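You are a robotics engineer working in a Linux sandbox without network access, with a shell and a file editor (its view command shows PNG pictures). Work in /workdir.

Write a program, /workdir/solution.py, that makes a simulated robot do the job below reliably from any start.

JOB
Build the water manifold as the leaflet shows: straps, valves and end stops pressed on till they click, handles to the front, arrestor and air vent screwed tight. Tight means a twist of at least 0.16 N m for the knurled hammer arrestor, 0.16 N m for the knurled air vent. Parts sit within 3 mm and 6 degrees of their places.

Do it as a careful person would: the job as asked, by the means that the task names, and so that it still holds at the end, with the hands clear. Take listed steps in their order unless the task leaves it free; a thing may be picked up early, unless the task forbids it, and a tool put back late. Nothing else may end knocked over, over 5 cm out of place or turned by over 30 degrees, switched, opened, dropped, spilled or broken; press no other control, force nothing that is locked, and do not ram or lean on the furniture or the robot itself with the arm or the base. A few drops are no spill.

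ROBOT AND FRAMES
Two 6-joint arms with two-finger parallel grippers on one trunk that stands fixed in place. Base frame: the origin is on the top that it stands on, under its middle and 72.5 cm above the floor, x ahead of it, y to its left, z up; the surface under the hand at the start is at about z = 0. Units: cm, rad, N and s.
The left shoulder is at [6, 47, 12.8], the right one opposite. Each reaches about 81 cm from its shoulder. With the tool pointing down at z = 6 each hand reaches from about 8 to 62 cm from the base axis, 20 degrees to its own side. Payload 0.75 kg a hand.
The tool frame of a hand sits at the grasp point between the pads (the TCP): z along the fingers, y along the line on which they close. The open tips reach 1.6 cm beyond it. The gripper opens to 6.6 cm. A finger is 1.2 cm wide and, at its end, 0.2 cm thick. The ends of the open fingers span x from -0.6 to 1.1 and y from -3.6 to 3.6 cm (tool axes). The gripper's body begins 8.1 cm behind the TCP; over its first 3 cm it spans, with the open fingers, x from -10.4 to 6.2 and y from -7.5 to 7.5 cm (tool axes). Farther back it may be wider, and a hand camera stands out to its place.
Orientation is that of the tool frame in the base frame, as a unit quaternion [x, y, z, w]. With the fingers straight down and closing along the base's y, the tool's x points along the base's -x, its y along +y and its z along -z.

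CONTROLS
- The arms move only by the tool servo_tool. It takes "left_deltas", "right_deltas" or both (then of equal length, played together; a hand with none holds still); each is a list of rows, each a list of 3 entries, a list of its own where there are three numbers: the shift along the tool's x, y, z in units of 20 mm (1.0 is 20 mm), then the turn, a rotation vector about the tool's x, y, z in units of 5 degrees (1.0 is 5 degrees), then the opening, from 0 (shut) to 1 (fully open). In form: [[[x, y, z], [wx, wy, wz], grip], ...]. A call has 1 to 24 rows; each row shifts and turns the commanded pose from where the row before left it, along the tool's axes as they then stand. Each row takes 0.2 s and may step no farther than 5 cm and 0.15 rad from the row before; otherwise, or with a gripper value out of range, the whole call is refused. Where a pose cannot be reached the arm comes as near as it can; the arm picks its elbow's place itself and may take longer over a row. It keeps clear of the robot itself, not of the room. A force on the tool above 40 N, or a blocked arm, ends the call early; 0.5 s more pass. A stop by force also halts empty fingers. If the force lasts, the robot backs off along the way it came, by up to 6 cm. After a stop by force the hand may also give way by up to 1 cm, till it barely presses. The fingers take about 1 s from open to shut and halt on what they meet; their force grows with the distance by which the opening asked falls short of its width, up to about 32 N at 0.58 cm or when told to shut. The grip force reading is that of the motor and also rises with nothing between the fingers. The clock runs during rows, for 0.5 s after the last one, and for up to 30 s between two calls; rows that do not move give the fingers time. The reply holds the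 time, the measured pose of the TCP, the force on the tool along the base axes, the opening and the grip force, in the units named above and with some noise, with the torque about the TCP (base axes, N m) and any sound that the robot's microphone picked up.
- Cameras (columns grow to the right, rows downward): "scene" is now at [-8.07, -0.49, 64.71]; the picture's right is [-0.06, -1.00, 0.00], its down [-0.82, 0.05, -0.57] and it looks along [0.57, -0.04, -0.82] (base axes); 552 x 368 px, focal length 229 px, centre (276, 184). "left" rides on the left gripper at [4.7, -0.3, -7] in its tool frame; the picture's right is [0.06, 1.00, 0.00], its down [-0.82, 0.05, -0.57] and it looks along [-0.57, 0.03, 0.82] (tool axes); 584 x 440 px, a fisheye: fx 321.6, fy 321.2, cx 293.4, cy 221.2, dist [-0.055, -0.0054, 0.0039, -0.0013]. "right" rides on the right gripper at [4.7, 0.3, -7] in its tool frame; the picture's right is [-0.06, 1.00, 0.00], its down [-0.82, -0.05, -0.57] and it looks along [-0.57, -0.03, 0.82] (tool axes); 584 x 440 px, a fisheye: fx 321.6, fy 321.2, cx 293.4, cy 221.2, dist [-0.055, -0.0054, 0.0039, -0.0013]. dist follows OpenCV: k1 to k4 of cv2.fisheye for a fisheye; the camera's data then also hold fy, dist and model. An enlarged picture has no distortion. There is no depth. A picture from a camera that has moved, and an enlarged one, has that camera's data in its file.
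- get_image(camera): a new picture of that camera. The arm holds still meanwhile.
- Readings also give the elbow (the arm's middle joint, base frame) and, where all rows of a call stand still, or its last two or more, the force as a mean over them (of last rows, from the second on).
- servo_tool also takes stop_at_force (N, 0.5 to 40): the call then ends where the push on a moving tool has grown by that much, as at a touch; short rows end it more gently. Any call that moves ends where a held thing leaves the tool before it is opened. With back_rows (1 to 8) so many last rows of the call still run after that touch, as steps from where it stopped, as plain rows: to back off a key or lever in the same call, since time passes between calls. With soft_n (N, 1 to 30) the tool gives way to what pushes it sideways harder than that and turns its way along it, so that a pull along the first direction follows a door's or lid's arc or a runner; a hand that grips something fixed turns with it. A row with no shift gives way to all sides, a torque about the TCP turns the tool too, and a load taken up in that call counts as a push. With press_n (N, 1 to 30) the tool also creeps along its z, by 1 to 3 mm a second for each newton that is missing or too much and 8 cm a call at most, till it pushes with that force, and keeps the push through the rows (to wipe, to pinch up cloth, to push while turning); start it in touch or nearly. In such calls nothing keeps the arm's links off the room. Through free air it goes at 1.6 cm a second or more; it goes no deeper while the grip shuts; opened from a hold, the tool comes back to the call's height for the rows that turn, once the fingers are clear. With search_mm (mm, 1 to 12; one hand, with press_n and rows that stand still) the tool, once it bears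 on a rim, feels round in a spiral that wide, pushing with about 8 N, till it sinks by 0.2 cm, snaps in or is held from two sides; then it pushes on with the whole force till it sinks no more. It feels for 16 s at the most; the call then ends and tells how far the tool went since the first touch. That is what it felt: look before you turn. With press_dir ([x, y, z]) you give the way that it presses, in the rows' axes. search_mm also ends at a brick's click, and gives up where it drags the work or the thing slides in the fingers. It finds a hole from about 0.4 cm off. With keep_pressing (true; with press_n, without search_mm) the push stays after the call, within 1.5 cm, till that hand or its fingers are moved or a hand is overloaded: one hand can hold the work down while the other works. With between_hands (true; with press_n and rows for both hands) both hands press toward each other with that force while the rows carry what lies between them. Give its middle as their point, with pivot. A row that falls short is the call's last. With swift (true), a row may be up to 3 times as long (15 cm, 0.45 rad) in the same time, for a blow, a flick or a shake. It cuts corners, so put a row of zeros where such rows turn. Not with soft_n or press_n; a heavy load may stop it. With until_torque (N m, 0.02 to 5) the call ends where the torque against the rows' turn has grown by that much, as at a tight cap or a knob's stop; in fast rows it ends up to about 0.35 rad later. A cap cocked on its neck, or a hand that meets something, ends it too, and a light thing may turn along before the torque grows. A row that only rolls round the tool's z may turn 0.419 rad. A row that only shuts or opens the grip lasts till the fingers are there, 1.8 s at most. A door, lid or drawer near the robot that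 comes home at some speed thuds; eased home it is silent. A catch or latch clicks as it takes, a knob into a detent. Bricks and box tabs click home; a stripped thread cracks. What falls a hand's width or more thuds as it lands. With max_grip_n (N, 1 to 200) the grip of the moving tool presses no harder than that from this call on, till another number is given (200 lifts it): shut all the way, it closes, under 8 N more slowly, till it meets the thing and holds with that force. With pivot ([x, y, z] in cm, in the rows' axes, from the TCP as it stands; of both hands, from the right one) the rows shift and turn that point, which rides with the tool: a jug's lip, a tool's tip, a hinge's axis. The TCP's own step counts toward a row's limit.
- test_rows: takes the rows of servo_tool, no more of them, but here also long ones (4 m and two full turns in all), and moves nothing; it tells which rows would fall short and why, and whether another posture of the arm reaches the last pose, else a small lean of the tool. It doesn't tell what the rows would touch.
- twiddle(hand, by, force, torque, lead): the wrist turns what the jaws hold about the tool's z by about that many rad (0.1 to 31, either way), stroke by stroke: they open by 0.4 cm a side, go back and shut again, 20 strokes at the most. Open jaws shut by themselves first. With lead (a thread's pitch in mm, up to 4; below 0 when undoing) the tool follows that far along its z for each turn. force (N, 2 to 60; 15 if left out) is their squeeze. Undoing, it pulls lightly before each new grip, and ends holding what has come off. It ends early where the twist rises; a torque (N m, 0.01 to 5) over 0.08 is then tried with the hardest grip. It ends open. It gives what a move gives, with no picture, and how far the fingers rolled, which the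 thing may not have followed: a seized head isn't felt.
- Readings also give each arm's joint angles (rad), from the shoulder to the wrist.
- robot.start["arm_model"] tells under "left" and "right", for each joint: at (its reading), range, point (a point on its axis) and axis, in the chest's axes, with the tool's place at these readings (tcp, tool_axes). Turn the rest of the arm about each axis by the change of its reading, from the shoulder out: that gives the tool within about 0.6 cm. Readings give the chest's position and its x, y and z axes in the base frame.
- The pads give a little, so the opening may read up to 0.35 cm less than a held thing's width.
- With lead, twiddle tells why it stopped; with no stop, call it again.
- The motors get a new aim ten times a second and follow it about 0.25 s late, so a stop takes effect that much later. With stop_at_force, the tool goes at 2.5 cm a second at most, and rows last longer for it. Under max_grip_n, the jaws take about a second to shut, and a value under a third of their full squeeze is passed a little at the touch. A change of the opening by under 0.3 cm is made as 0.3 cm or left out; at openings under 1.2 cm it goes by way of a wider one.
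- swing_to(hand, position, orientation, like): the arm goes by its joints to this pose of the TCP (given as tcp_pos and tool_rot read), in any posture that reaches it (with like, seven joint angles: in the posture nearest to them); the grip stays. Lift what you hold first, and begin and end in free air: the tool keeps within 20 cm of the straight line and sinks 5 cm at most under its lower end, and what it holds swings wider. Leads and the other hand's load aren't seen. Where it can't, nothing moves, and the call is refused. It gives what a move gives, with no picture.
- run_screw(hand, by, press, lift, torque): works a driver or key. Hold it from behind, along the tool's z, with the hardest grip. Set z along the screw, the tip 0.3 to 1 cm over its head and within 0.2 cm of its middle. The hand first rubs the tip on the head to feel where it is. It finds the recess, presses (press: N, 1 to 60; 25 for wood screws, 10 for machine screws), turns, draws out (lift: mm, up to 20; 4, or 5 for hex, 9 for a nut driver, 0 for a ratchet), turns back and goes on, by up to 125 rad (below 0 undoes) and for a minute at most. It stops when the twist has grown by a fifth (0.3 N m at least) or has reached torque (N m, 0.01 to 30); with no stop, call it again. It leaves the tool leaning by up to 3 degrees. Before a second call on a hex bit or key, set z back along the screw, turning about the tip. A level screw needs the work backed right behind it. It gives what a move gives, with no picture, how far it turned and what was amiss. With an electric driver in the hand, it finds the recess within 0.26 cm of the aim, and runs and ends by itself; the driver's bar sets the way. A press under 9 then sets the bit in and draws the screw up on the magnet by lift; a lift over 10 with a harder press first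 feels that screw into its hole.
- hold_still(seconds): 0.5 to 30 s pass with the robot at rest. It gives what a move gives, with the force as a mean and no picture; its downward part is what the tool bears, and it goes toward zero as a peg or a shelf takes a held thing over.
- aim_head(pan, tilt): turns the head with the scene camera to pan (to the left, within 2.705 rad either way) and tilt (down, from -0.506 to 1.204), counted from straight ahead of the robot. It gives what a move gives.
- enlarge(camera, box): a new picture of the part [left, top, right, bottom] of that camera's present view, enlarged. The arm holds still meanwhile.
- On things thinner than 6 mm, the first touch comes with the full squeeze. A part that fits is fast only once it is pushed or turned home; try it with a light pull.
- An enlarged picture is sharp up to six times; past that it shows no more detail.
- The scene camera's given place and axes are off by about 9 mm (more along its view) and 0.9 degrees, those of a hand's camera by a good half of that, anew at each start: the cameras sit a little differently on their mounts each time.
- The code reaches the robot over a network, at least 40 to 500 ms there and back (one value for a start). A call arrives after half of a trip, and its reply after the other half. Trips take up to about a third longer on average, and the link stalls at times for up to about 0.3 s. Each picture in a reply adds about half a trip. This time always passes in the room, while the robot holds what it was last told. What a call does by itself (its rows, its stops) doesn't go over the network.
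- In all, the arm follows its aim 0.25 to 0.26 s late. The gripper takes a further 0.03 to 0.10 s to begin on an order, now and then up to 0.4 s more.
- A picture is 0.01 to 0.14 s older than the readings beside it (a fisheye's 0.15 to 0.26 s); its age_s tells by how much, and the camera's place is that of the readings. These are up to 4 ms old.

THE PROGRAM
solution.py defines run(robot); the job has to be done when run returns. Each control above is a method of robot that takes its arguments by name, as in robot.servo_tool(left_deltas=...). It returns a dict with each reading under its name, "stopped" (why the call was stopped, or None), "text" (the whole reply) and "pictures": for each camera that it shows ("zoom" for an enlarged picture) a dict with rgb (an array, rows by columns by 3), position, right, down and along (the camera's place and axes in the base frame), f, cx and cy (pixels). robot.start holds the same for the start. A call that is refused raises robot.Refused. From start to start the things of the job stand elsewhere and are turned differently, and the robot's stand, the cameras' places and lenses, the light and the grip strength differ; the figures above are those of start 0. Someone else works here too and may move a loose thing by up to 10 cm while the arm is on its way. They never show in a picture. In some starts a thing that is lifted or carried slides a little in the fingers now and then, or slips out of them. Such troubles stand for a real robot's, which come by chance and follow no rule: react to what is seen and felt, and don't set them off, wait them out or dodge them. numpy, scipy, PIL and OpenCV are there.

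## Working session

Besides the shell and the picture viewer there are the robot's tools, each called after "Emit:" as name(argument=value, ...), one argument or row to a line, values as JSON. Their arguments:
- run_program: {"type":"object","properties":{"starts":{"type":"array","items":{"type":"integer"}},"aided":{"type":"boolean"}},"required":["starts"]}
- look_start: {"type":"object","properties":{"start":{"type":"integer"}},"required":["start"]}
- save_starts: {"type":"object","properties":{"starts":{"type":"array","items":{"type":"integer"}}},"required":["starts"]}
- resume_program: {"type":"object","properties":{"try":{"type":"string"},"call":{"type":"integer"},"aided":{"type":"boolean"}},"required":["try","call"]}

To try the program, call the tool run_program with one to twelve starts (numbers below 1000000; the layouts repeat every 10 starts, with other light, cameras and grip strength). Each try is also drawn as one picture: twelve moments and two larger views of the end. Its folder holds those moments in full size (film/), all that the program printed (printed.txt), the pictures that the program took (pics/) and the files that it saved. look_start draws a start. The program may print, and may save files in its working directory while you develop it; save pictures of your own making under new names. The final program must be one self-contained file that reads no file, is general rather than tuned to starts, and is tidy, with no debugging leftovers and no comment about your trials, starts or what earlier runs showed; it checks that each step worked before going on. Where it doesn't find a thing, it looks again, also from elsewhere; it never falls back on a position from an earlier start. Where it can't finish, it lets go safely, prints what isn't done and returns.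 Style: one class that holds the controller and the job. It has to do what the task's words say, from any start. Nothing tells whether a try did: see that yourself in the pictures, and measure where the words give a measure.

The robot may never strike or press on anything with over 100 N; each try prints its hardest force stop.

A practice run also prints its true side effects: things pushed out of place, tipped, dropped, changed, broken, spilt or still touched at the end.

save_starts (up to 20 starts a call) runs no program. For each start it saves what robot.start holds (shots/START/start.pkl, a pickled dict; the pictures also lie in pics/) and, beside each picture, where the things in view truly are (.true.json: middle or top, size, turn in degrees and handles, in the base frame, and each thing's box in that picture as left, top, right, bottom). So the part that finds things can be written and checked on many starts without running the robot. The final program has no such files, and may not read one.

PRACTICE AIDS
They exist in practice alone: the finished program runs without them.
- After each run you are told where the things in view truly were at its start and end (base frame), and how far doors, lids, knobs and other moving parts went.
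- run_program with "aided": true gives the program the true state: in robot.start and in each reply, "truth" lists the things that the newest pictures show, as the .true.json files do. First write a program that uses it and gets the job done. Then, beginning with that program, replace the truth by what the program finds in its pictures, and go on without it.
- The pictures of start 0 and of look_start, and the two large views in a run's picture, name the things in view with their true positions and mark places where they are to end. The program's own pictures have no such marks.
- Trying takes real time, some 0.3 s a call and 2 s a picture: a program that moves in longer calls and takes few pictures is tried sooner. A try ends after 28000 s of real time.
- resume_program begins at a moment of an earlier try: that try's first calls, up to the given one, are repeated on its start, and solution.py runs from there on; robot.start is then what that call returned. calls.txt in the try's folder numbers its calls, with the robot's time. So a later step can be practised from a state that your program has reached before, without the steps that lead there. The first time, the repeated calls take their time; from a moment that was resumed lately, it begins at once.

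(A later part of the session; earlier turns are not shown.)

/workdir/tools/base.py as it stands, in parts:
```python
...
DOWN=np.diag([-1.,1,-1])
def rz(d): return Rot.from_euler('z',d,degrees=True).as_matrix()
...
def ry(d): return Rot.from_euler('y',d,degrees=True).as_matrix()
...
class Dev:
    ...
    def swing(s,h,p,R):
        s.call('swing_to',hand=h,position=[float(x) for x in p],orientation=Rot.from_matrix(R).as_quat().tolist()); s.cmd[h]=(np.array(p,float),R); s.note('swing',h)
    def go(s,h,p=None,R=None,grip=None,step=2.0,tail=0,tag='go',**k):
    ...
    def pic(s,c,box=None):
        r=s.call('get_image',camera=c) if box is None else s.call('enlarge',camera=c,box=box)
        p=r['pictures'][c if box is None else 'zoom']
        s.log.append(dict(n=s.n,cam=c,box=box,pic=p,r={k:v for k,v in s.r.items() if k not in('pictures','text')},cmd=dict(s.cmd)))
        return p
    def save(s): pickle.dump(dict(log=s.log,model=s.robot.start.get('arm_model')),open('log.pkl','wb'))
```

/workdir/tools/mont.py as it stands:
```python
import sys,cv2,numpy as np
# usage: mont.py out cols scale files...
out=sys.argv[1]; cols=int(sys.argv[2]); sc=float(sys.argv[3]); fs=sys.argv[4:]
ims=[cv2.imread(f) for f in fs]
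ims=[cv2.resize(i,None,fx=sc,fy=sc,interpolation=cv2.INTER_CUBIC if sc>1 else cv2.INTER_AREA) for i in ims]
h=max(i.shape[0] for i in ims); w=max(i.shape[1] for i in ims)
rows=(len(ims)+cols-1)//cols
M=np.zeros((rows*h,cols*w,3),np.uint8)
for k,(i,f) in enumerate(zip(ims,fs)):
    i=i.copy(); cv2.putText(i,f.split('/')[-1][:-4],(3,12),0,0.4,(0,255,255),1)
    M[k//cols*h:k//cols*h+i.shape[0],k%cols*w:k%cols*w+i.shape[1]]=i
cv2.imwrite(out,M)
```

View /tmp/a.png

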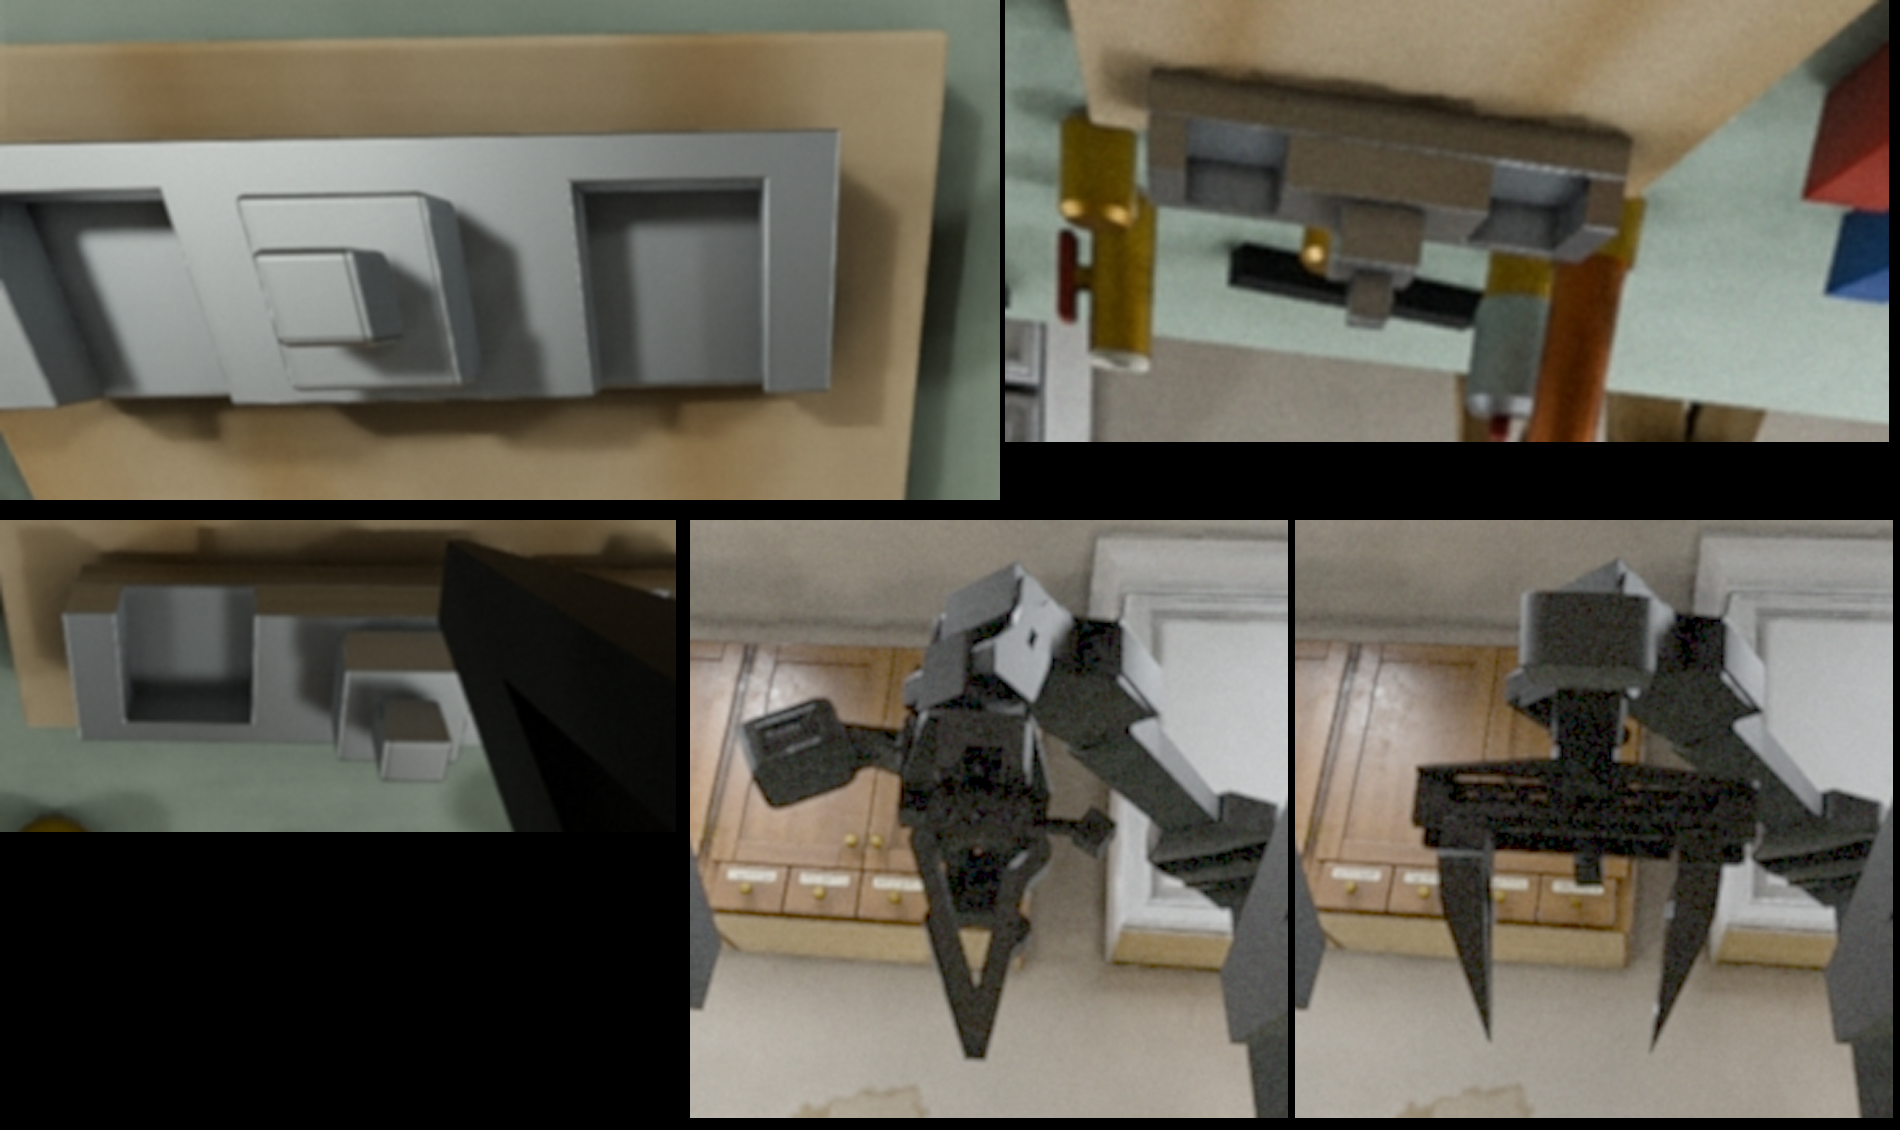

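```bash
mkdir -p /workdir/src; cd /workdir; cat > src/10_geom.py <<'EOF'
"""Builds the water manifold shown on the leaflet with two arms.

All lengths are in cm. Every part has a small solid model made of blocks and
cones. The models are matched to the edges in the camera pictures, which tells
where the parts are and where the hands truly are relative to them.
"""
import itertools
import math
from types import SimpleNamespace as Record

import cv2
import numpy as np
from scipy.spatial.transform import Rotation

# ---------------------------------------------------------------- rigid motion

X, Y, Z = np.eye(3)
DEG = math.pi / 180


def unit(v):
    return v / np.maximum(np.linalg.norm(v, axis=-1, keepdims=True), 1e-12)


def exp_rot(w):
    return cv2.Rodrigues(np.asarray(w, float))[0]


def log_rot(rot):
    return Rotation.from_matrix(rot).as_rotvec()


def pose(position=(0, 0, 0), rot=None):
    out = np.eye(4)
    out[:3, 3] = position
    if rot is not None:
        out[:3, :3] = rot
    return out


def turned(axis, angle):
    return pose(rot=exp_rot(axis * angle))


def inv(a):
    return pose(-a[:3, :3].T @ a[:3, 3], a[:3, :3].T)


def apply(a, points):
    return np.asarray(points) @ a[:3, :3].T + a[:3, 3]


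def nudged(a, twist):
    """Shifts a pose and turns it about its own origin, both along the outer axes."""
    return pose(a[:3, 3] + twist[:3], exp_rot(twist[3:]) @ a[:3, :3])


def offset(a, b):
    """The twist that nudges pose b to pose a."""
    return np.r_[a[:3, 3] - b[:3, 3], log_rot(a[:3, :3] @ b[:3, :3].T)]


def lifted(a, height):
    return pose(Z * height) @ a


def aligning(a, b):
    """The shortest rotation that takes direction a to direction b."""
    axis = np.cross(a, b)
    return exp_rot(unit(axis) * math.atan2(np.linalg.norm(axis), a @ b))


def heading(v):
    return math.atan2(v[1], v[0])


def wrap(angle):
    return (angle + math.pi) % (2 * math.pi) - math.pi


# ---------------------------------------------------------------- solid models

TABLE, WOOD, STEEL, BLUE, RED, BRASS, COPPER, BLACK, WHITE, BORE, PAPER = range(11)
CORNERS = np.array(list(itertools.product((0, 1), repeat=3)))
BLOCK_EDGES = np.array([(a, a + bit) for bit in (1, 2, 4) for a in range(8) if not a & bit])
BLOCK_FACES = np.array([(0, 1, 3, 2), (4, 6, 7, 5), (0, 4, 5, 1), (2, 3, 7, 6), (0, 2, 6, 4), (1, 5, 7, 3)])


def block(material, xs, ys, zs, top=None):
    """A box, or with top = (xs, ys) a box that tapers from zs[0] to zs[1]."""
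    spans = [(sorted(xs), sorted(ys)), tuple(map(sorted, top or (xs, ys)))]
    return [('block', material, [(spans[k][0][i], spans[k][1][j], zs[k]) for i, j, k in CORNERS])]


def lathe(material, profile, at=(0, 0, 0), axis=Z):
    """A solid of revolution through the (height, radius) pairs of the profile."""
    return [('cone', material, [*(np.array(at) + axis * z0), *axis, z1 - z0, r0, r1])
            for (z0, r0), (z1, r1) in zip(profile, profile[1:])]


def solid(*groups):
    pieces = [piece for group in groups for piece in group]
    blocks = [p for p in pieces if p[0] == 'block']
    cones = [p for p in pieces if p[0] == 'cone']
    return Record(blocks=np.array([p[2] for p in blocks], float).reshape(-1, 8, 3),
                  cones=np.array([p[2] for p in cones], float).reshape(-1, 9),
                  materials=np.array([p[1] for p in blocks + cones]))


def compose(items):
    """Puts (solid, pose) pairs into one world that rays can be cast into."""
    blocks = np.concatenate([apply(at, s.blocks) for s, at in items])
    cones = np.concatenate([np.c_[apply(at, s.cones[:, :3]), s.cones[:, 3:6] @ at[:3, :3].T, s.cones[:, 6:]]
                            for s, at in items])
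    owner = [[k] * len(s.blocks) for k, (s, _) in enumerate(items)]
    owner += [[k] * len(s.cones) for k, (s, _) in enumerate(items)]
    material = [s.materials[:len(s.blocks)] for s, _ in items] + [s.materials[len(s.blocks):] for s, _ in items]
    faces = blocks[:, BLOCK_FACES]
    middle = blocks.mean(1)
    normal = unit(np.cross(faces[:, :, 2] - faces[:, :, 0], faces[:, :, 3] - faces[:, :, 1]))
    normal *= np.sign(((faces.mean(2) - middle[:, None]) * normal).sum(2))[..., None]
    return Record(blocks=blocks, cones=cones, normal=normal, level=(normal * faces.mean(2)).sum(2),
                  owner=np.array(sum(owner, []) + [-1]), material=np.concatenate(material + [[TABLE]]),
                  middle=np.r_[middle, cones[:, :3] + cones[:, 3:6] * cones[:, 6:7] / 2],
                  radius=np.r_[np.linalg.norm(blocks - middle[:, None], axis=2).max(1),
                               np.hypot(cones[:, 6] / 2, cones[:, 7:].max(1))])


def cast(world, origin, rays):
    """For unit rays: the piece that each meets first (-1: none), how far, and the normal there."""
    towards = world.middle - origin
    least = np.sqrt(np.maximum((towards ** 2).sum(1) - world.radius ** 2, 0))
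    least[least == 0] = -np.inf
    piece, ray = np.nonzero(towards @ rays.T >= least[:, None])
    count = len(world.blocks)
    split = np.searchsorted(piece, count)
    with np.errstate(divide='ignore', invalid='ignore'):
        b, d = piece[:split], rays[ray[:split]]
        slope = np.einsum('kfc,kc->kf', world.normal[b], d)
        t = (world.level - world.normal @ origin)[b] / slope
        entering = np.where(slope < 0, t, -np.inf)
        t_block = entering.max(1)
        t_block[t_block > np.where(slope >= 0, t, np.inf).min(1)] = np.inf
        n_block = world.normal[b, entering.argmax(1)]

        cone, d = world.cones[piece[split:] - count], rays[ray[split:]]
        start, axis, length, r0 = origin - cone[:, :3], cone[:, 3:6], cone[:, 6], cone[:, 7]
        taper = (cone[:, 8] - r0) / length
        sz, dz = (start * axis).sum(1), (d * axis).sum(1)
        sr, dr = start - axis * sz[:, None], d - axis * dz[:, None]
        qa = (dr * dr).sum(1) - (taper * dz) ** 2
        qb = (sr * dr).sum(1) - (r0 + taper * sz) * taper * dz
        qc = (sr * sr).sum(1) - (r0 + taper * sz) ** 2
        t_side = (-qb - np.sqrt(qb * qb - qa * qc)) / qa
        on_side = (sz + t_side * dz >= 0) & (sz + t_side * dz <= length)
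        t_cap = (np.where(dz > 0, 0, length) - sz) / dz
        on_cap = (qa * t_cap + 2 * qb) * t_cap + qc <= 0
        t_cone = np.where(on_cap, t_cap, np.where(on_side, t_side, np.inf))
        n_cone = np.where(on_cap[:, None], -axis * np.sign(dz)[:, None],
                          unit(unit(sr + dr * t_side[:, None]) - axis * taper[:, None]))
    t = np.r_[t_block, t_cone]
    order = np.flatnonzero((t > 0) & np.isfinite(t))
    order = order[np.argsort(-t[order])]
    met, far, normal = np.full(len(rays), -1), np.full(len(rays), 1e3), np.tile(Z, (len(rays), 1))
    met[ray[order]], far[ray[order]], normal[ray[order]] = piece[order], t[order], np.r_[n_block, n_cone][order]
    return met, far, normal


def spread(counts):
    """For each of several lines, its index and evenly spaced fractions along it."""
    counts = np.maximum(counts, 1).astype(int)
    index = np.repeat(np.arange(len(counts)), counts)
    return index, (np.arange(len(index)) - np.repeat(np.cumsum(counts) - counts, counts) + 0.5) / counts[index]


def outline(world, origin, spacing, chosen):
    """Points, tangents and pieces along the edges and contours of the chosen pieces, `spacing` rad apart."""
    count = len(world.blocks)
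    step = spacing * np.maximum(np.linalg.norm(world.middle - origin, axis=1), 5)
    b, c = np.flatnonzero(chosen[:count]), np.flatnonzero(chosen[count:])
    cone = world.cones[c]
    axis, length, radii = cone[:, 3:6], cone[:, 6], cone[:, 7:]
    ends = np.stack([cone[:, :3], cone[:, :3] + axis * length[:, None]], 1)
    view = origin - cone[:, :3]
    height = (view * axis).sum(1)
    across = view - axis * height[:, None]
    u = unit(across + 1e-9)
    v = np.cross(axis, u)
    cosine = (radii[:, 0] + (radii[:, 1] - radii[:, 0]) / length * height) / (np.linalg.norm(across, axis=1) + 1e-9)
    seen = np.abs(cosine) < 1
    lines, pieces = [world.blocks[b][:, BLOCK_EDGES].reshape(-1, 2, 3)], [np.repeat(b, 12)]
    for side in (1, -1):
        radial = u * cosine[:, None] + v * side * np.sqrt(np.maximum(1 - cosine ** 2, 0))[:, None]
        lines.append((ends + radii[:, :, None] * radial[:, None])[seen])
        pieces.append(c[seen] + count)
    lines, pieces = np.concatenate(lines), np.concatenate(pieces)
    along = lines[:, 1] - lines[:, 0]
    k, t = spread(np.round(np.linalg.norm(along, axis=1) / step[pieces]))
    rim, turn = spread(np.round(2 * math.pi * radii / step[c + count, None]).ravel())
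    cos, sin = np.cos(2 * math.pi * turn)[:, None], np.sin(2 * math.pi * turn)[:, None]
    ring = ends.reshape(-1, 3)[rim] + radii.ravel()[rim, None] * (u[rim // 2] * cos + v[rim // 2] * sin)
    return (np.r_[lines[k, 0] + along[k] * t[:, None], ring],
            np.r_[unit(along[k]), v[rim // 2] * cos - u[rim // 2] * sin],
            np.r_[pieces[k], c[rim // 2] + count])


# ---------------------------------------------------------------- cameras

def camera_pose(picture):
    axes = np.c_[picture['right'], picture['down'], picture['along']]
    return pose(picture['position'], Rotation.from_matrix(axes).as_matrix())


def project(view, points):
    local = apply(inv(view.pose), points)
    return local[..., :2] / np.maximum(local[..., 2:], 1e-3) * view.f + view.centre


def rays_through(view, pixels):
    flat = (np.asarray(pixels, float) - view.centre) / view.f
    return unit(np.concatenate([flat, np.ones_like(flat[..., :1])], -1)) @ view.pose[:3, :3].T


def on_level(view, pixels, height):
    rays = rays_through(view, pixels)
    return view.pose[:3, 3] + rays * (height - view.pose[2, 3]) / rays[..., 2:]


def in_frame(view, pixels, margin=0):
    size = view.rgb.shape[1::-1]
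    return ((pixels >= margin) & (pixels <= np.array(size) - 1 - margin)).all(-1)


def sample(image, pixels):
    pixels = np.asarray(pixels, np.float32)
    return cv2.remap(image, pixels[..., 0], pixels[..., 1], cv2.INTER_LINEAR, borderMode=cv2.BORDER_REPLICATE)
EOF
cat > /tmp/e.py <<'EOF'
def run(robot):
    d=Dev(robot)
    def look(h,T,yaw,tilt,dist,boxes=([170,20,420,200],)):
        R=rz(yaw)@ry(-tilt)@DOWN
        cam=np.array([4.7,0,-7.]); ray=np.array([-0.2,0,0.98])
        p=np.array(T)-R@(cam+ray*dist)
        try: d.swing(h,p,R)
        except robot.Refused as e: print('refused',T,yaw,tilt,e); return
        for b in boxes: d.pic(h,b)
    B=[[190,10,400,190]]
    d.swing('right',[30,-45,28],DOWN)
    h='left'
    look(h,[20,21,3],-60,45,21,B); look(h,[20,21,3],-90,55,21,B); look(h,[20,21,3],0,0,19,B); look(h,[25.6,27.8,3],0,30,19,B)
    look(h,[48,30,4],-20,10,27); look(h,[48,30,4],-30,45,27); look(h,[33,36,1],0,0,20);  look(h,[33,36,1],-40,35,22)
    look(h,[31,13,2],-90,30,22); look(h,[31,13,2],0,0,22);  look(h,[31,13,2],-60,55,24); look(h,[31,5,2],-45,10,35,[[100,0,484,290]])
    d.swing('left',[30,45,28],DOWN)
    h='right'
    look(h,[42,-28,4],30,45,26);look(h,[42,-31,4],30,45,22,B); look(h,[42,-28,4],60,30,25); look(h,[42,-28,4],0,0,26)
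    look(h,[23.3,-24.1,1.5],80,50,21,B); look(h,[17.1,-17,3],80,50,21,B); look(h,[33,-37,1],0,20,20)
    look(h,[45,-8,2],45,30,26); look(h,[45,-8,2],20,20,26); look(h,[48,-8,2],70,45,28)
    look(h,[31,-18,2],90,45,22); look(h,[31,-18,2],0,20,20); look(h,[31,-10,2],45,10,35,[[100,0,484,290]])
    d.save()
EOF
cat tools/base.py /tmp/e.py > solution.py; sed -i "s/; s.note('swing',h)//" solution.py
```

```text
(no output)
```

Emit:
run_program(
  starts=[0],
)

```text
start 0: the program ran to its end; ended at 58 s after 52 calls; force stops 0; side effects: none; picture: runs/006_start0/film.png
truly, at the start (base frame, cm): blue manifold bar middle [51.1, -7.0, 2.4], turned -90.0 degrees; blue pex pipe middle [43.0, 32.7, 4.9], turned -90.0 degrees; blue pex pipe middle [48.0, 32.7, 4.9], turned -90.0 degrees; blue pex pipe middle [53.0, 32.8, 4.9], turned -90.0 degrees; blue pex pipe middle [43.0, 27.7, 4.9], turned -90.0 degrees; red manifold bar middle [44.5, 1.5, 2.4], turned -87.0 degrees; red pex pipe middle [48.0, 27.7, 4.9], turned -90.0 degrees; red pex pipe middle [53.0, 27.8, 4.9], turned -90.0 degrees; blue shut-off valve middle [19.9, 21.1, 3.1], turned -82.0 degrees; blue shut-off valve middle [25.6, 27.8, 3.1], turned -75.0 degrees; blue shut-off valve middle [16.6, 26.7, 3.1], turned -68.0 degrees; blue shut-off valve middle [32.9, 25.1, 3.1], turned -98.0 degrees; knurled hammer arrestor middle [41.7, -25.2, 5.4], turned -74.0 degrees; red shut-off valve middle [17.1, -17.0, 3.1], turned -81.0 degrees; red shut-off valve middle [23.1, -31.4, 3.1], turned -83.0 degrees; brass end stop middle [23.3, -24.1, 1.5], turned -93.0 degrees
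truly, at the end (base frame, cm): blue manifold bar middle [51.1, -7.0, 2.4], turned -90.0 degrees; blue pex pipe middle [43.0, 32.7, 4.9], turned -90.0 degrees; blue pex pipe middle [48.0, 32.7, 4.9], turned -90.0 degrees; blue pex pipe middle [53.0, 32.8, 4.9], turned -90.0 degrees; blue pex pipe middle [43.0, 27.7, 4.9], turned -90.0 degrees; red manifold bar middle [44.5, 1.5, 2.4], turned -87.0 degrees; red pex pipe middle [48.0, 27.7, 4.9], turned -90.0 degrees; red pex pipe middle [53.0, 27.8, 4.9], turned -90.0 degrees; blue shut-off valve middle [19.9, 21.1, 3.1], turned -82.0 degrees; blue shut-off valve middle [25.6, 27.8, 3.1], turned -75.0 degrees; blue shut-off valve middle [16.6, 26.7, 3.1], turned -68.0 degrees; blue shut-off valve middle [32.9, 25.1, 3.1], turned -98.0 degrees; knurled hammer arrestor middle [41.7, -25.2, 5.4], turned -74.0 degrees; red shut-off valve middle [17.1, -17.0, 3.1], turned -81.0 degrees; red shut-off valve middle [23.1, -31.4, 3.1], turned -83.0 degrees; brass end stop middle [23.3, -24.1, 1.5], turned -93.0 degrees
```

```bash
cd /workdir; P=runs/006_start0/pics; python3 tools/mont.py /tmp/a.png 6 0.56 $(ls $P/*zoom.png)
```

```text
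(no output)
```

View /tmp/a.png

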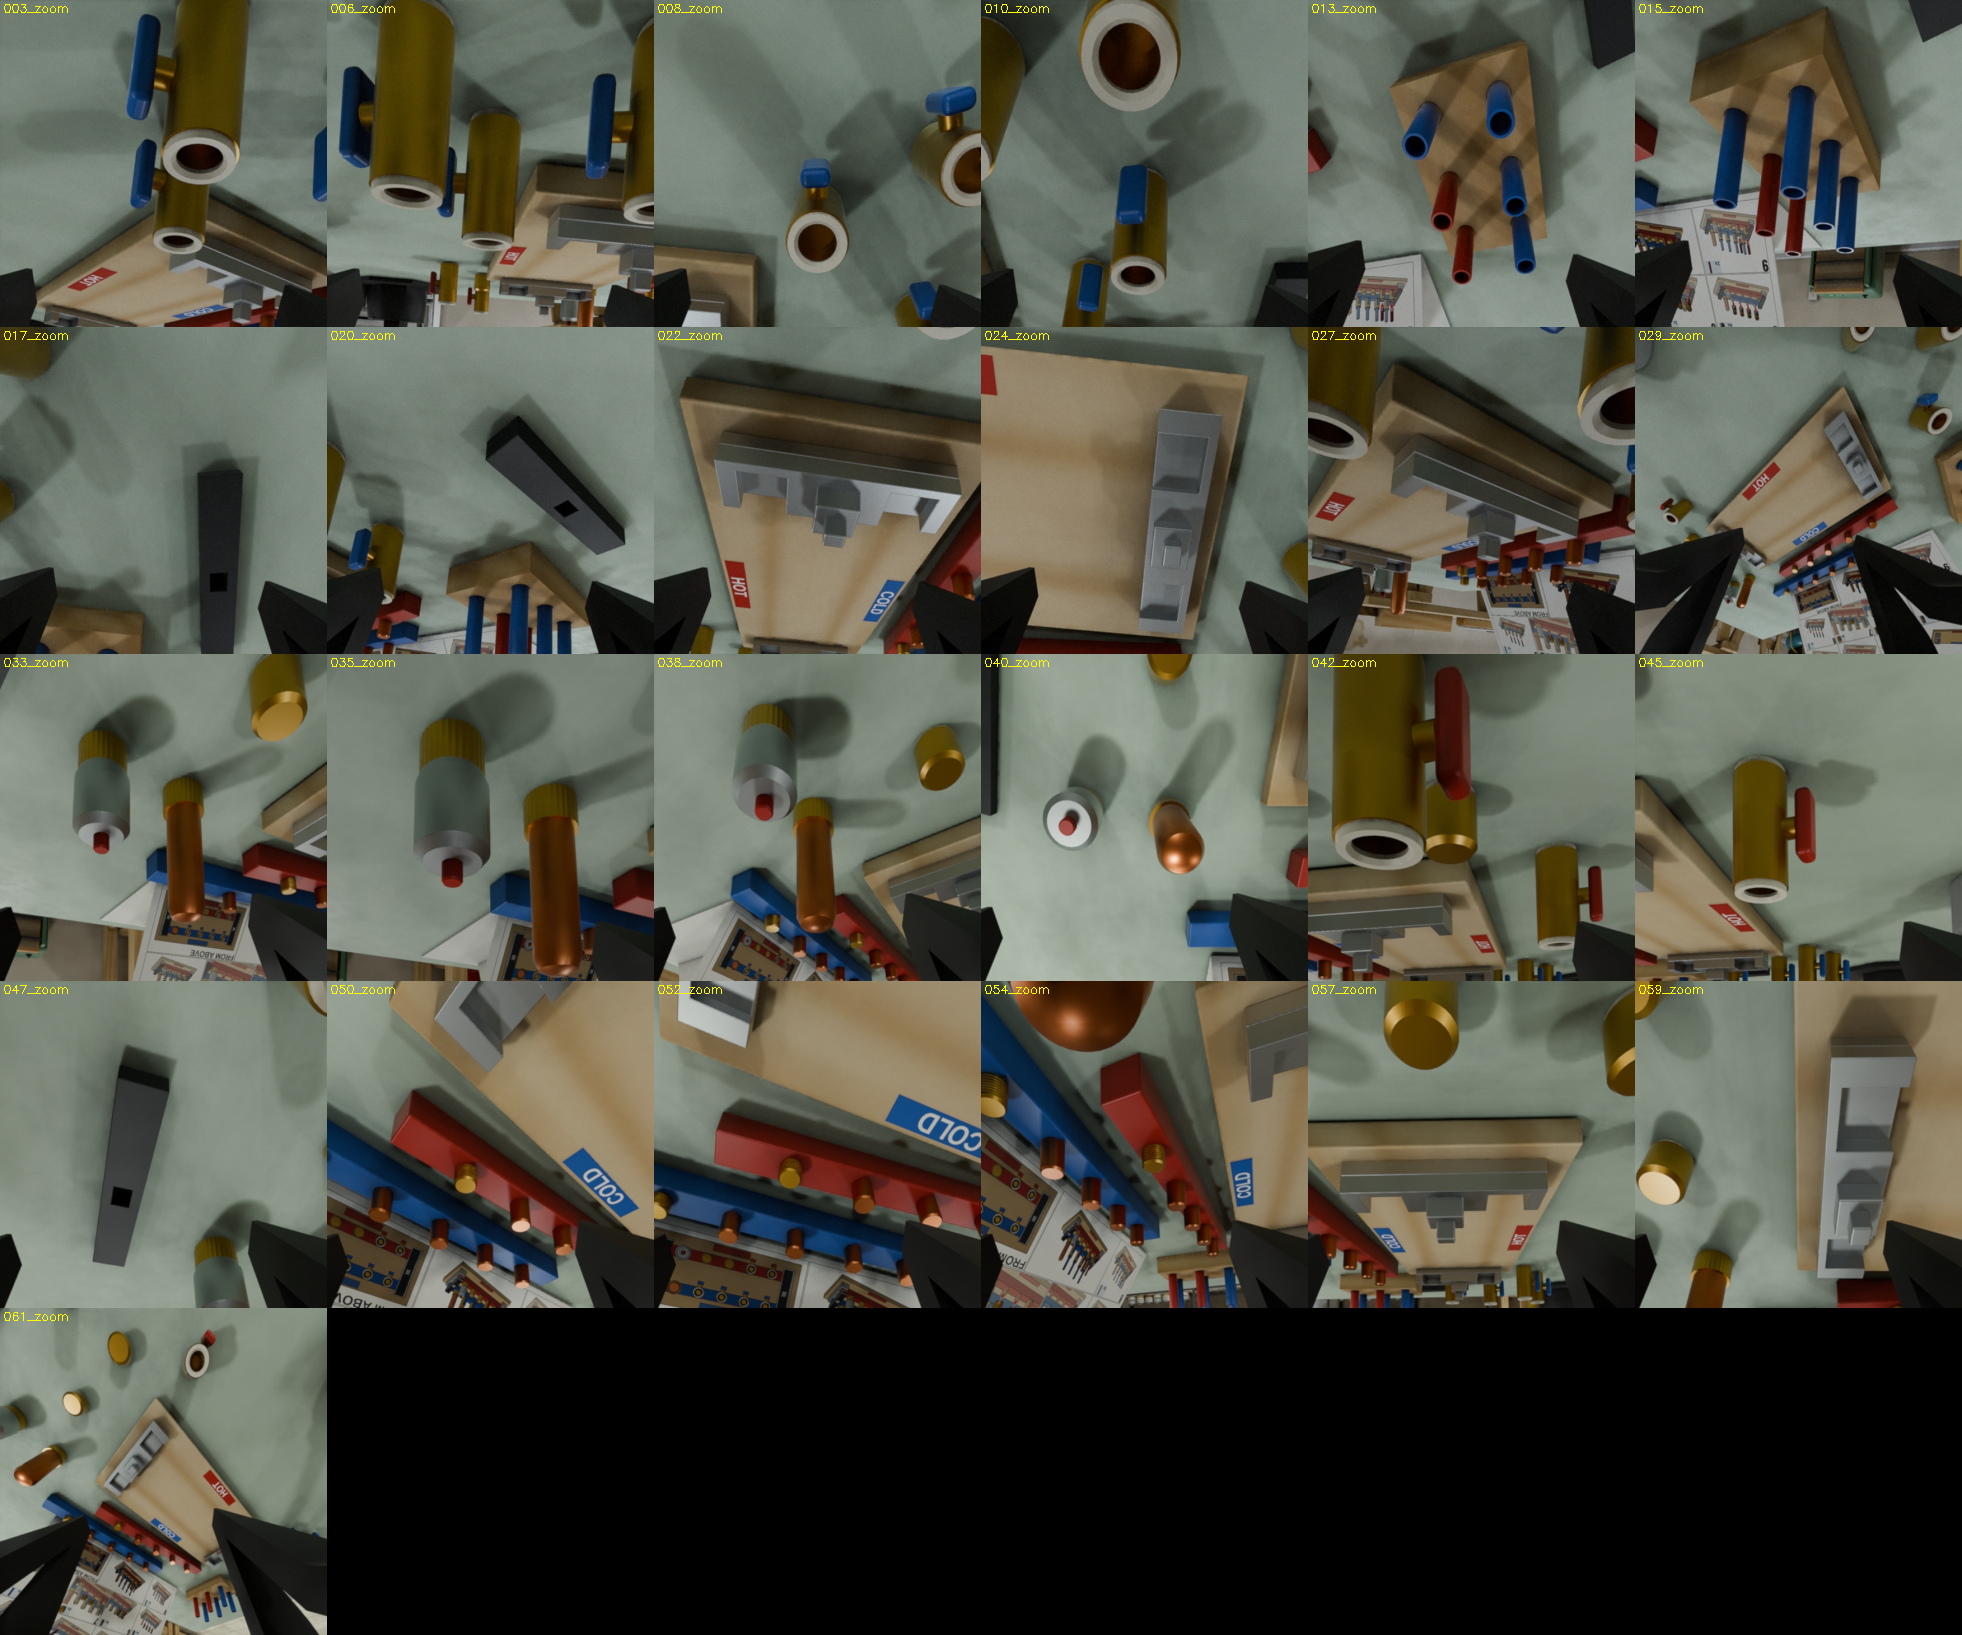

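```bash
cd /workdir; cat > tools/dv.py <<'EOF'
import sys,json,glob,pickle,os,time
def load_src(ns,upto=99):
    for f in sorted(glob.glob('/workdir/src/*.py')):
        if int(os.path.basename(f)[:2])<=upto: exec(compile(open(f).read(),f,'exec'),ns)
import numpy as np, cv2
np.set_printoptions(precision=2,suppress=True,linewidth=220)
def loadpic(path):
    p=json.load(open(path[:-4]+'.json')); p['rgb']=cv2.imread(path)[:,:,::-1].copy(); return p
def mont(ims,cols,out='/tmp/a.png',sc=1):
    ims=[cv2.resize(i,None,fx=sc,fy=sc,interpolation=cv2.INTER_CUBIC if sc>1 else cv2.INTER_AREA) for i in ims]
    h=max(i.shape[0] for i in ims); w=max(i.shape[1] for i in ims); rows=(len(ims)+cols-1)//cols
    M=np.zeros((rows*h,cols*w,3),np.uint8)
    for k,i in enumerate(ims): M[k//cols*h:k//cols*h+i.shape[0],k%cols*w:k%cols*w+i.shape[1]]=i
    cv2.imwrite(out,M[:,:,::-1])
EOF
python3 - <<'EOF'
import sys; sys.path.insert(0,'/workdir/tools')
from dv import *
load_src(globals(),10)
def V(path):
    p=loadpic(path); return Record(pose=camera_pose(p),f=p['f'],centre=np.array([p['cx']-.5,p['cy']-.5]),rgb=p['rgb'])
v=V('runs/002_start0/pics/009_zoom.png')
f=lambda pts,o:(np.array(pts)-o)/1.1
print('board',on_level(v,f([(1289,208),(1739,192),(1777,381)],(1214,0)),1.6))
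print('cold',on_level(v,f([(1459,203),(1572,199),(1573,217),(1459,221)],(1214,0)),1.6))
print('hot',on_level(v,f([(1458,368),(1584,364),(1585,386),(1457,390)],(1214,0)),1.6))
print('brk',on_level(v,f([(1690,196),(1730,194),(1759,344),(1712,346),(1295,212),(1339,210),(1330,360),(1280,362)],(1214,0)),3.6))
print('stubs blue',on_level(v,f([(1465,80),(1530,78),(1594,76),(1658,74),(1722,78)],(1214,0)),4.8))
print('bar blue',on_level(v,f([(1407,89),(1776,76),(1781,93),(1408,106)],(1214,0)),2.6))
print('bar red',on_level(v,f([(1299,160),(1687,130),(1691,148),(1297,178)],(1214,0)),2.6))
v=V('runs/002_start0/pics/008_zoom.png')
print('rack',on_level(v,f([(716,312),(911,305),(944,104)],(607,0)),3.0))
print('pipes',on_level(v,f([(719,196),(823,191),(857,50)],(607,0)),9.4))
v=V('runs/002_start0/pics/010_zoom.png')
print('vent',on_level(v,f([(364,546)],(0,405)),7.6),'stop',on_level(v,f([(261,746)],(0,405)),3.0),'arr',on_level(v,f([(243,497)],(0,405)),10))
print('strap',on_level(v,f([(461,609),(506,615),(491,708)],(0,405)),1.2))
v=V('runs/002_start0/pics/011_zoom.png')
print('strap',on_level(v,f([(1083,483),(1131,489)],(607,405)),1.2),'stop',on_level(v,f([(875,577)],(607,405)),3.0),'valve',on_level(v,f([(1055,527),(759,667)],(607,405)),6.2))
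v=V('runs/002_start0/pics/012_zoom.png')
print('strapL',on_level(v,f([(1290,496),(1330,501),(1320,408)],(1214,405)),1.2))
EOF
```

```text
board [[ 39.82  16.68   1.6 ]
 [ 39.22 -19.08   1.6 ]
 [ 22.49 -18.83   1.6 ]]
cold [[39.49  3.27  1.6 ]
 [39.34 -5.7   1.6 ]
 [37.57 -5.64  1.6 ]
 [37.73  3.3   1.6 ]]
hot [[24.88  3.53  1.6 ]
 [24.65 -5.41  1.6 ]
 [22.93 -5.33  1.6 ]
 [23.17  3.62  1.6 ]]
brk [[ 37.57 -14.64   3.6 ]
 [ 37.57 -17.76   3.6 ]
 [ 24.42 -17.56   3.6 ]
 [ 24.47 -14.26   3.6 ]
 [ 37.89  15.65   3.6 ]
 [ 37.88  12.31   3.6 ]
 [ 25.    12.21   3.6 ]
 [ 25.05  15.64   3.6 ]]
stubs blue [[ 49.75   2.43   4.8 ]
 [ 49.64  -2.94   4.8 ]
 [ 49.55  -8.25   4.8 ]
 [ 49.45 -13.57   4.8 ]
 [ 48.67 -18.8    4.8 ]]
bar blue [[ 51.12   7.47   2.6 ]
 [ 50.7  -24.14   2.6 ]
 [ 48.72 -24.17   2.6 ]
 [ 49.17   7.35   2.6 ]]
bar red [[ 43.86  16.02   2.6 ]
 [ 45.1  -15.63   2.6 ]
 [ 43.17 -15.67   2.6 ]
 [ 42.01  16.03   2.6 ]]
rack [[40.11 33.36  3.  ]
 [39.95 23.52  3.  ]
 [54.17 23.62  3.  ]]
pipes [[42.19 31.18  9.4 ]
 [42.2  26.23  9.4 ]
 [51.92 26.13  9.4 ]]
vent [[ 39.12 -32.62   7.6 ]] stop [[ 30.65 -26.57   3.  ]] arr [[ 40.58 -26.28  10.  ]]
strap [[ 39.74 -40.14   1.2 ]
 [ 39.2  -42.4    1.2 ]
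 [ 33.34 -39.6    1.2 ]]
strap [[ 27.3  -36.81   1.2 ]
 [ 26.83 -39.03   1.2 ]] stop [[ 22.03 -24.75   3.  ]] valve [[ 22.39 -31.99   6.2 ]
 [ 16.67 -17.66   6.2 ]]
strapL [[30.33 38.39  1.2 ]
 [29.87 36.09  1.2 ]
 [36.19 38.19  1.2 ]]
```

```bash
cd /workdir; cat > src/30_fit.py <<'EOF'


# ---------------------------------------------------------------- matching models to pictures

# Per material: middle and spread of log(red/green) and log(blue/green), range of log(brightness).
LOOKS = np.array([
    (-0.07, -0.10, 0.07, 0.08, 3.7, 5.6),
    (0.19, -0.36, 0.09, 0.16, 3.7, 5.6),
    (0.02, -0.03, 0.10, 0.16, 3.6, 5.7),
    (-0.75, 0.55, 0.40, 0.25, 3.0, 5.3),
    (1.10, -0.15, 0.35, 0.22, 3.0, 5.3),
    (0.24, -1.25, 0.13, 0.55, 3.3, 5.7),
    (0.62, -0.85, 0.20, 0.40, 3.3, 5.7),
    (0.00, 0.00, 0.15, 0.15, 2.0, 4.2),
    (0.05, -0.10, 0.08, 0.12, 4.2, 5.7),
    (0.40, -0.40, 0.50, 0.60, 2.0, 4.3),
    (0.00, 0.00, 0.60, 0.60, 2.0, 5.7)], np.float32)


def tones(rgb):
    logs = np.log(rgb + 12)
    return np.stack([logs[..., 0] - logs[..., 1], logs[..., 2] - logs[..., 1], np.log(rgb.mean(-1) + 12)], -1)


def likeness(tone, material):
    """How well colours suit materials, from 0 to 1."""
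    look = LOOKS[material]
    dim = np.maximum(np.maximum(look[..., 4] - tone[..., 2], tone[..., 2] - look[..., 5]), 0) / 0.15
    away = (((tone[..., :2] - look[..., :2]) / look[..., 2:4]) ** 2).sum(-1) + dim ** 2
    return 1 / (1 + (away / 4) ** 2)


def make_view(picture, at, balance=(1, 1, 1)):
    rgb = cv2.GaussianBlur(picture['rgb'].astype(np.float32), (0, 0), 0.7) * np.float32(balance)
    return Record(pose=at, f=picture['f'], centre=np.array([picture['cx'], picture['cy']]) - 0.5,
                  rgb=rgb, tone=tones(rgb))


def visible_edges(view, world, wanted, spacing=6, clear=3.5):
    """The model edges of the wanted bodies that should show in the view, with the material on either side."""
    origin = view.pose[:3, 3]
    centre = apply(inv(view.pose), world.middle)
    near = np.linalg.norm(centre[:, :2], axis=1) - world.radius * 2.5 < centre[:, 2] * 1000 / view.f
    point, tangent, piece = outline(world, origin, spacing / view.f, np.isin(world.owner[:-1], wanted) & near)
    pixel = project(view, point)
    keep = in_frame(view, pixel, 6) & ((point - origin) @ view.pose[:3, 2] > 2)
    point, tangent, piece, pixel = point[keep], tangent[keep], piece[keep], pixel[keep]
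    distance = np.linalg.norm(point - origin, axis=1)
    keep = cast(world, origin, unit(point - origin))[1] > distance - 0.03
    point, tangent, piece, pixel, distance = point[keep], tangent[keep], piece[keep], pixel[keep], distance[keep]
    along = unit(project(view, point + tangent * 0.01) - pixel)
    across = along[:, ::-1] * (1, -1)
    probes = pixel[:, None] + across[:, None] * np.array([-clear, -0.4, 0.4, clear])[:, None]
    met, far, normal = cast(world, origin, rays_through(view, probes.reshape(-1, 2)))
    met, far, normal = met.reshape(-1, 4), far.reshape(-1, 4), normal.reshape(-1, 4, 3)
    material = world.material[met]
    step = np.abs(far[:, 1] - far[:, 2]) > 0.5
    crease = (normal[:, 1] * normal[:, 2]).sum(1) < 0.5
    differ = material[:, 1] != material[:, 2]
    keep = (differ | step | crease) & (met[:, 1:3] == piece[:, None]).any(1)
    keep &= (material[:, 0] == material[:, 1]) & (material[:, 3] == material[:, 2])
    keep &= (material >= 0).all(1)
    keep &= differ | ((normal[:, :2].prod(1).sum(1) > 0.8) & (normal[:, 2:].prod(1).sum(1) > 0.8))
    return Record(point=point[keep], across=across[keep], sides=material[keep, 1:3], piece=piece[keep],
                  owner=world.owner[piece[keep]], weight=np.where(differ, 1.0, 0.35)[keep])


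def edge_candidates(view, edges, reach, count=4):
    """The likeliest places of each model edge in the picture, as offsets across it, and their merits."""
    pad = 4
    steps = np.arange(-reach - pad, reach + pad + 1)
    line = project(view, edges.point)[:, None] + edges.across[:, None] * steps[:, None]
    along = (edges.across[:, ::-1] * (1, -1))[:, None]
    rgb = sum(sample(view.rgb, line + along * k) for k in (-1.5, 0, 1.5)) / 3
    tone = tones(rgb)
    slope = np.linalg.norm(rgb[:, 2:] - rgb[:, :-2], axis=2)
    before, at, after = (slope[:, pad - 1 + k:slope.shape[1] - pad + 1 + k] for k in (-1, 0, 1))
    first, second = tone[:, 1:-2 * pad + 1], tone[:, 2 * pad - 1:-1]
    contrast = at / (rgb[:, pad:-pad].mean(2) + 30)
    merit = contrast ** 2 / (contrast ** 2 + 0.08 ** 2) * (at > before) * (at >= after)
    merit *= (0.04 + likeness(first, edges.sides[:, :1])) * (0.04 + likeness(second, edges.sides[:, 1:]))
    merit *= in_frame(view, line[:, pad:-pad], 3) * (0.5 + 0.5 * np.minimum(contrast / 0.4, 1))
    place = steps[pad:-pad] + np.clip(0.5 * (after - before) / np.maximum(2 * at - before - after, 1e-3), -0.5, 0.5)
    best = np.argsort(-merit, axis=1)[:, :count]
    return np.take_along_axis(place, best, 1), np.take_along_axis(merit, best, 1)
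EOF
cat > tools/pm.py <<'EOF'
# parametric models for measuring
P0=dict(bl=18,bw=8.7,bh=1.6,lx=4.5,ly0=6.4,ly1=8.2, kx0=13.4,kx1=16.8,ky=6.6,kb=2.6,kt=3.8,pe=16.1,py=4.0,pw=1.4,pwt=1.45,ped=1.2,pedx=15.0,pedh=5.2,post=0.5,posth=6.6,
 barl=16,barw=1.3,barh=2.6,pitch=5.4,sr=0.8,sh=4.8,tr=0.8,th=4.0,sc=0.1,
 stl=6.5,stw=1.2,sth=1.2,hole=0.55,
 vr=1.35,vh=6.2,vc=0.3,vcr=1.25,vb=0.85,hx=0.6,hy0=1.9,hy1=2.6,hz0=1.4,hz1=4.8,stem=0.45,stz=3.1,vb0=0.15,
 er=1.35,eh=3.0,ech=0.3,ecr=0.25,
 anr=1.55,anh=1.8,ar=1.3,ah=10.7,ad=1.2,
 wnr=1.5,wnh=1.8,wr=1.7,wh=6.2,wtr=1.2,wth=6.9,wcr=0.45,wch=7.9,wlo=0.3,
 pr=0.8,pi=0.55,pl=9.0,rx=5.0,ry=7.5,rh=3.0)
def models(p):
    p=Record(**p); M={}
    g=[block(WOOD,(-p.bl,p.bl),(-p.bw,p.bw),(0,p.bh)),block(BLUE,(-p.lx,p.lx),(p.ly0,p.ly1),(p.bh-.05,p.bh+.01)),block(RED,(-p.lx,p.lx),(-p.ly0,-p.ly1),(p.bh-.05,p.bh+.01))]
    for s in (1,-1):
        xs=(s*p.kx0,s*p.kx1)
        g+=[block(STEEL,xs,(-p.ky,p.ky),(p.bh,p.kb)),block(STEEL,(s*p.pe,s*p.kx1),(-p.ky,p.ky),(p.kb,p.kt)),
            block(STEEL,xs,(-p.py+p.pw,p.py-p.pw),(p.kb,p.kt),(xs,(-p.py+p.pwt,p.py-p.pwt))),
            block(STEEL,(s*p.pedx-p.ped,s*p.pedx+p.ped),(-p.ped,p.ped),(p.kt,p.pedh)),block(STEEL,(s*p.pedx-p.post,s*p.pedx+p.post),(-p.post,p.post),(p.pedh,p.posth))]
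        for t in (1,-1): g+=[block(STEEL,xs,(t*(p.py+p.pw),t*p.ky),(p.kb,p.kt),(xs,(t*(p.py+p.pwt),t*p.ky)))]
    M['board']=solid(*g)
    for n,m in (('blue',BLUE),('red',RED)):
        M[n+' bar']=solid(block(m,(-p.barl,p.barl),(-p.barw,p.barw),(0,p.barh)),*[lathe(COPPER,[(p.barh,p.sr),(p.sh-p.sc,p.sr),(p.sh,p.sr-p.sc)],(k*p.pitch,0,0)) for k in (-2,-1,0,1)],lathe(BRASS,[(p.barh,p.tr),(p.th-p.sc,p.tr),(p.th,p.tr-p.sc)],(2*p.pitch,0,0)))
        M[n+' valve']=solid(lathe(WHITE,[(0,p.vcr),(p.vb0,p.vcr)]),lathe(BRASS,[(p.vb0,p.vr),(p.vh-p.vc,p.vr)]),lathe(WHITE,[(p.vh-p.vc,p.vcr),(p.vh,p.vcr)]),lathe(BORE,[(-0.005,p.vb),(p.vh+.005,p.vb)]),lathe(BRASS,[(1.2,p.stem),(p.hy0,p.stem)],(0,0,p.stz),-Y),block(m,(-p.hx,p.hx),(-p.hy0,-p.hy1),(p.hz0,p.hz1)))
        M[n+' pipe']=solid(lathe(m,[(0,p.pr),(p.pl,p.pr)]),lathe(BORE,[(-0.005,p.pi),(p.pl+.005,p.pi)]))
    M['strap']=solid(block(BLACK,(-p.stw,p.stw),(-p.stl,p.stl),(0,p.sth)))
    M['stop']=solid(lathe(BRASS,[(0,p.er),(p.eh-p.ech,p.er),(p.eh,p.er-p.ecr)]))
    M['arrestor']=solid(lathe(BRASS,[(0,p.anr),(p.anh,p.anr)]),lathe(COPPER,[(p.anh,p.ar)]+[(p.ah-p.ad+p.ad*math.sin(a),p.ar*math.cos(a)) for a in np.radians([0,25,50,78])]))
    M['vent']=solid(lathe(BRASS,[(0,p.wnr),(p.wnh,p.wnr)]),lathe(STEEL,[(p.wnh,p.wnr),(p.wnh+p.wlo,p.wr),(p.wh,p.wr),(p.wth,p.wtr)]),lathe(RED,[(p.wth,p.wcr),(p.wch,p.wcr)]))
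    M['rack']=solid(block(WOOD,(-p.rx,p.rx),(-p.ry,p.ry),(0,p.rh)))
    return M
def flat(x,y,yaw,z=0): return pose((x,y,z),exp_rot(Z*yaw*DEG))
def overlay(view,items,wanted=None,spacing=3,col=(255,0,255)):
    w=compose(items); e=visible_edges(view,w,list(range(len(items))) if wanted is None else wanted,spacing,1.0)
    im=np.clip(view.rgb*1.25,0,255).astype(np.uint8)
    q=np.round(project(view,e.point)).astype(int); im[q[:,1],q[:,0]]=col
    return im
EOF
cat > /tmp/ba0.py <<'EOF'
import sys; sys.path.insert(0,'/workdir/tools')
from dv import *
load_src(globals(),30); exec(open('tools/pm.py').read())
B=[('board',flat(32.1,-0.3,-91)),('blue bar',flat(51.1,-7,-90)),('red bar',flat(44.5,1.5,-87)),('rack',flat(48,30.25,-90))]
for x,y,c in [(43,32.7,'blue'),(48,32.7,'blue'),(53,32.75,'blue'),(43,27.7,'blue'),(48,27.7,'red'),(53,27.75,'red')]: B.append((c+' pipe',flat(x,y,-90,0.4)))
for x,y,a,c in [(19.9,21.1,-82,'blue'),(25.6,27.8,-75,'blue'),(16.6,26.7,-68,'blue'),(32.9,25.1,-98,'blue'),(17.1,-17,-81,'red'),(23.1,-31.4,-83,'red')]: B.append((c+' valve',flat(x,y,a)@pose((0,0.6,0))))
B+=[('arrestor',flat(41.7,-25.2,0)),('stop',flat(23.3,-24.1,0)),('stop',flat(31.8,-25.7,0)),('vent',flat(40.2,-31.7,0)),('strap',flat(34.4,-38.7,-75)),('strap',flat(37.0,39.5,-82))]
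M=models(P0); ims=[]
for n in (8,9,10,11,12,13):
    p=loadpic(f'runs/002_start0/pics/{n:03d}_zoom.png'); v=make_view(p,camera_pose(p))
    v.pose=nudged(v.pose,np.array([1.0,1.0,0,0,0,0.008]))
    t=time.time(); ims.append(overlay(v,[(M[k],T) for k,T in B])); print(time.time()-t)
mont(ims,3,sc=1.15); pickle.dump(B,open('/tmp/B0.pkl','wb'))
EOF
python3 /tmp/ba0.py
```

```text
0.04830431938171387
0.058037519454956055
0.030681133270263672
0.0300748348236084
0.031032562255859375
0.03596186637878418
```

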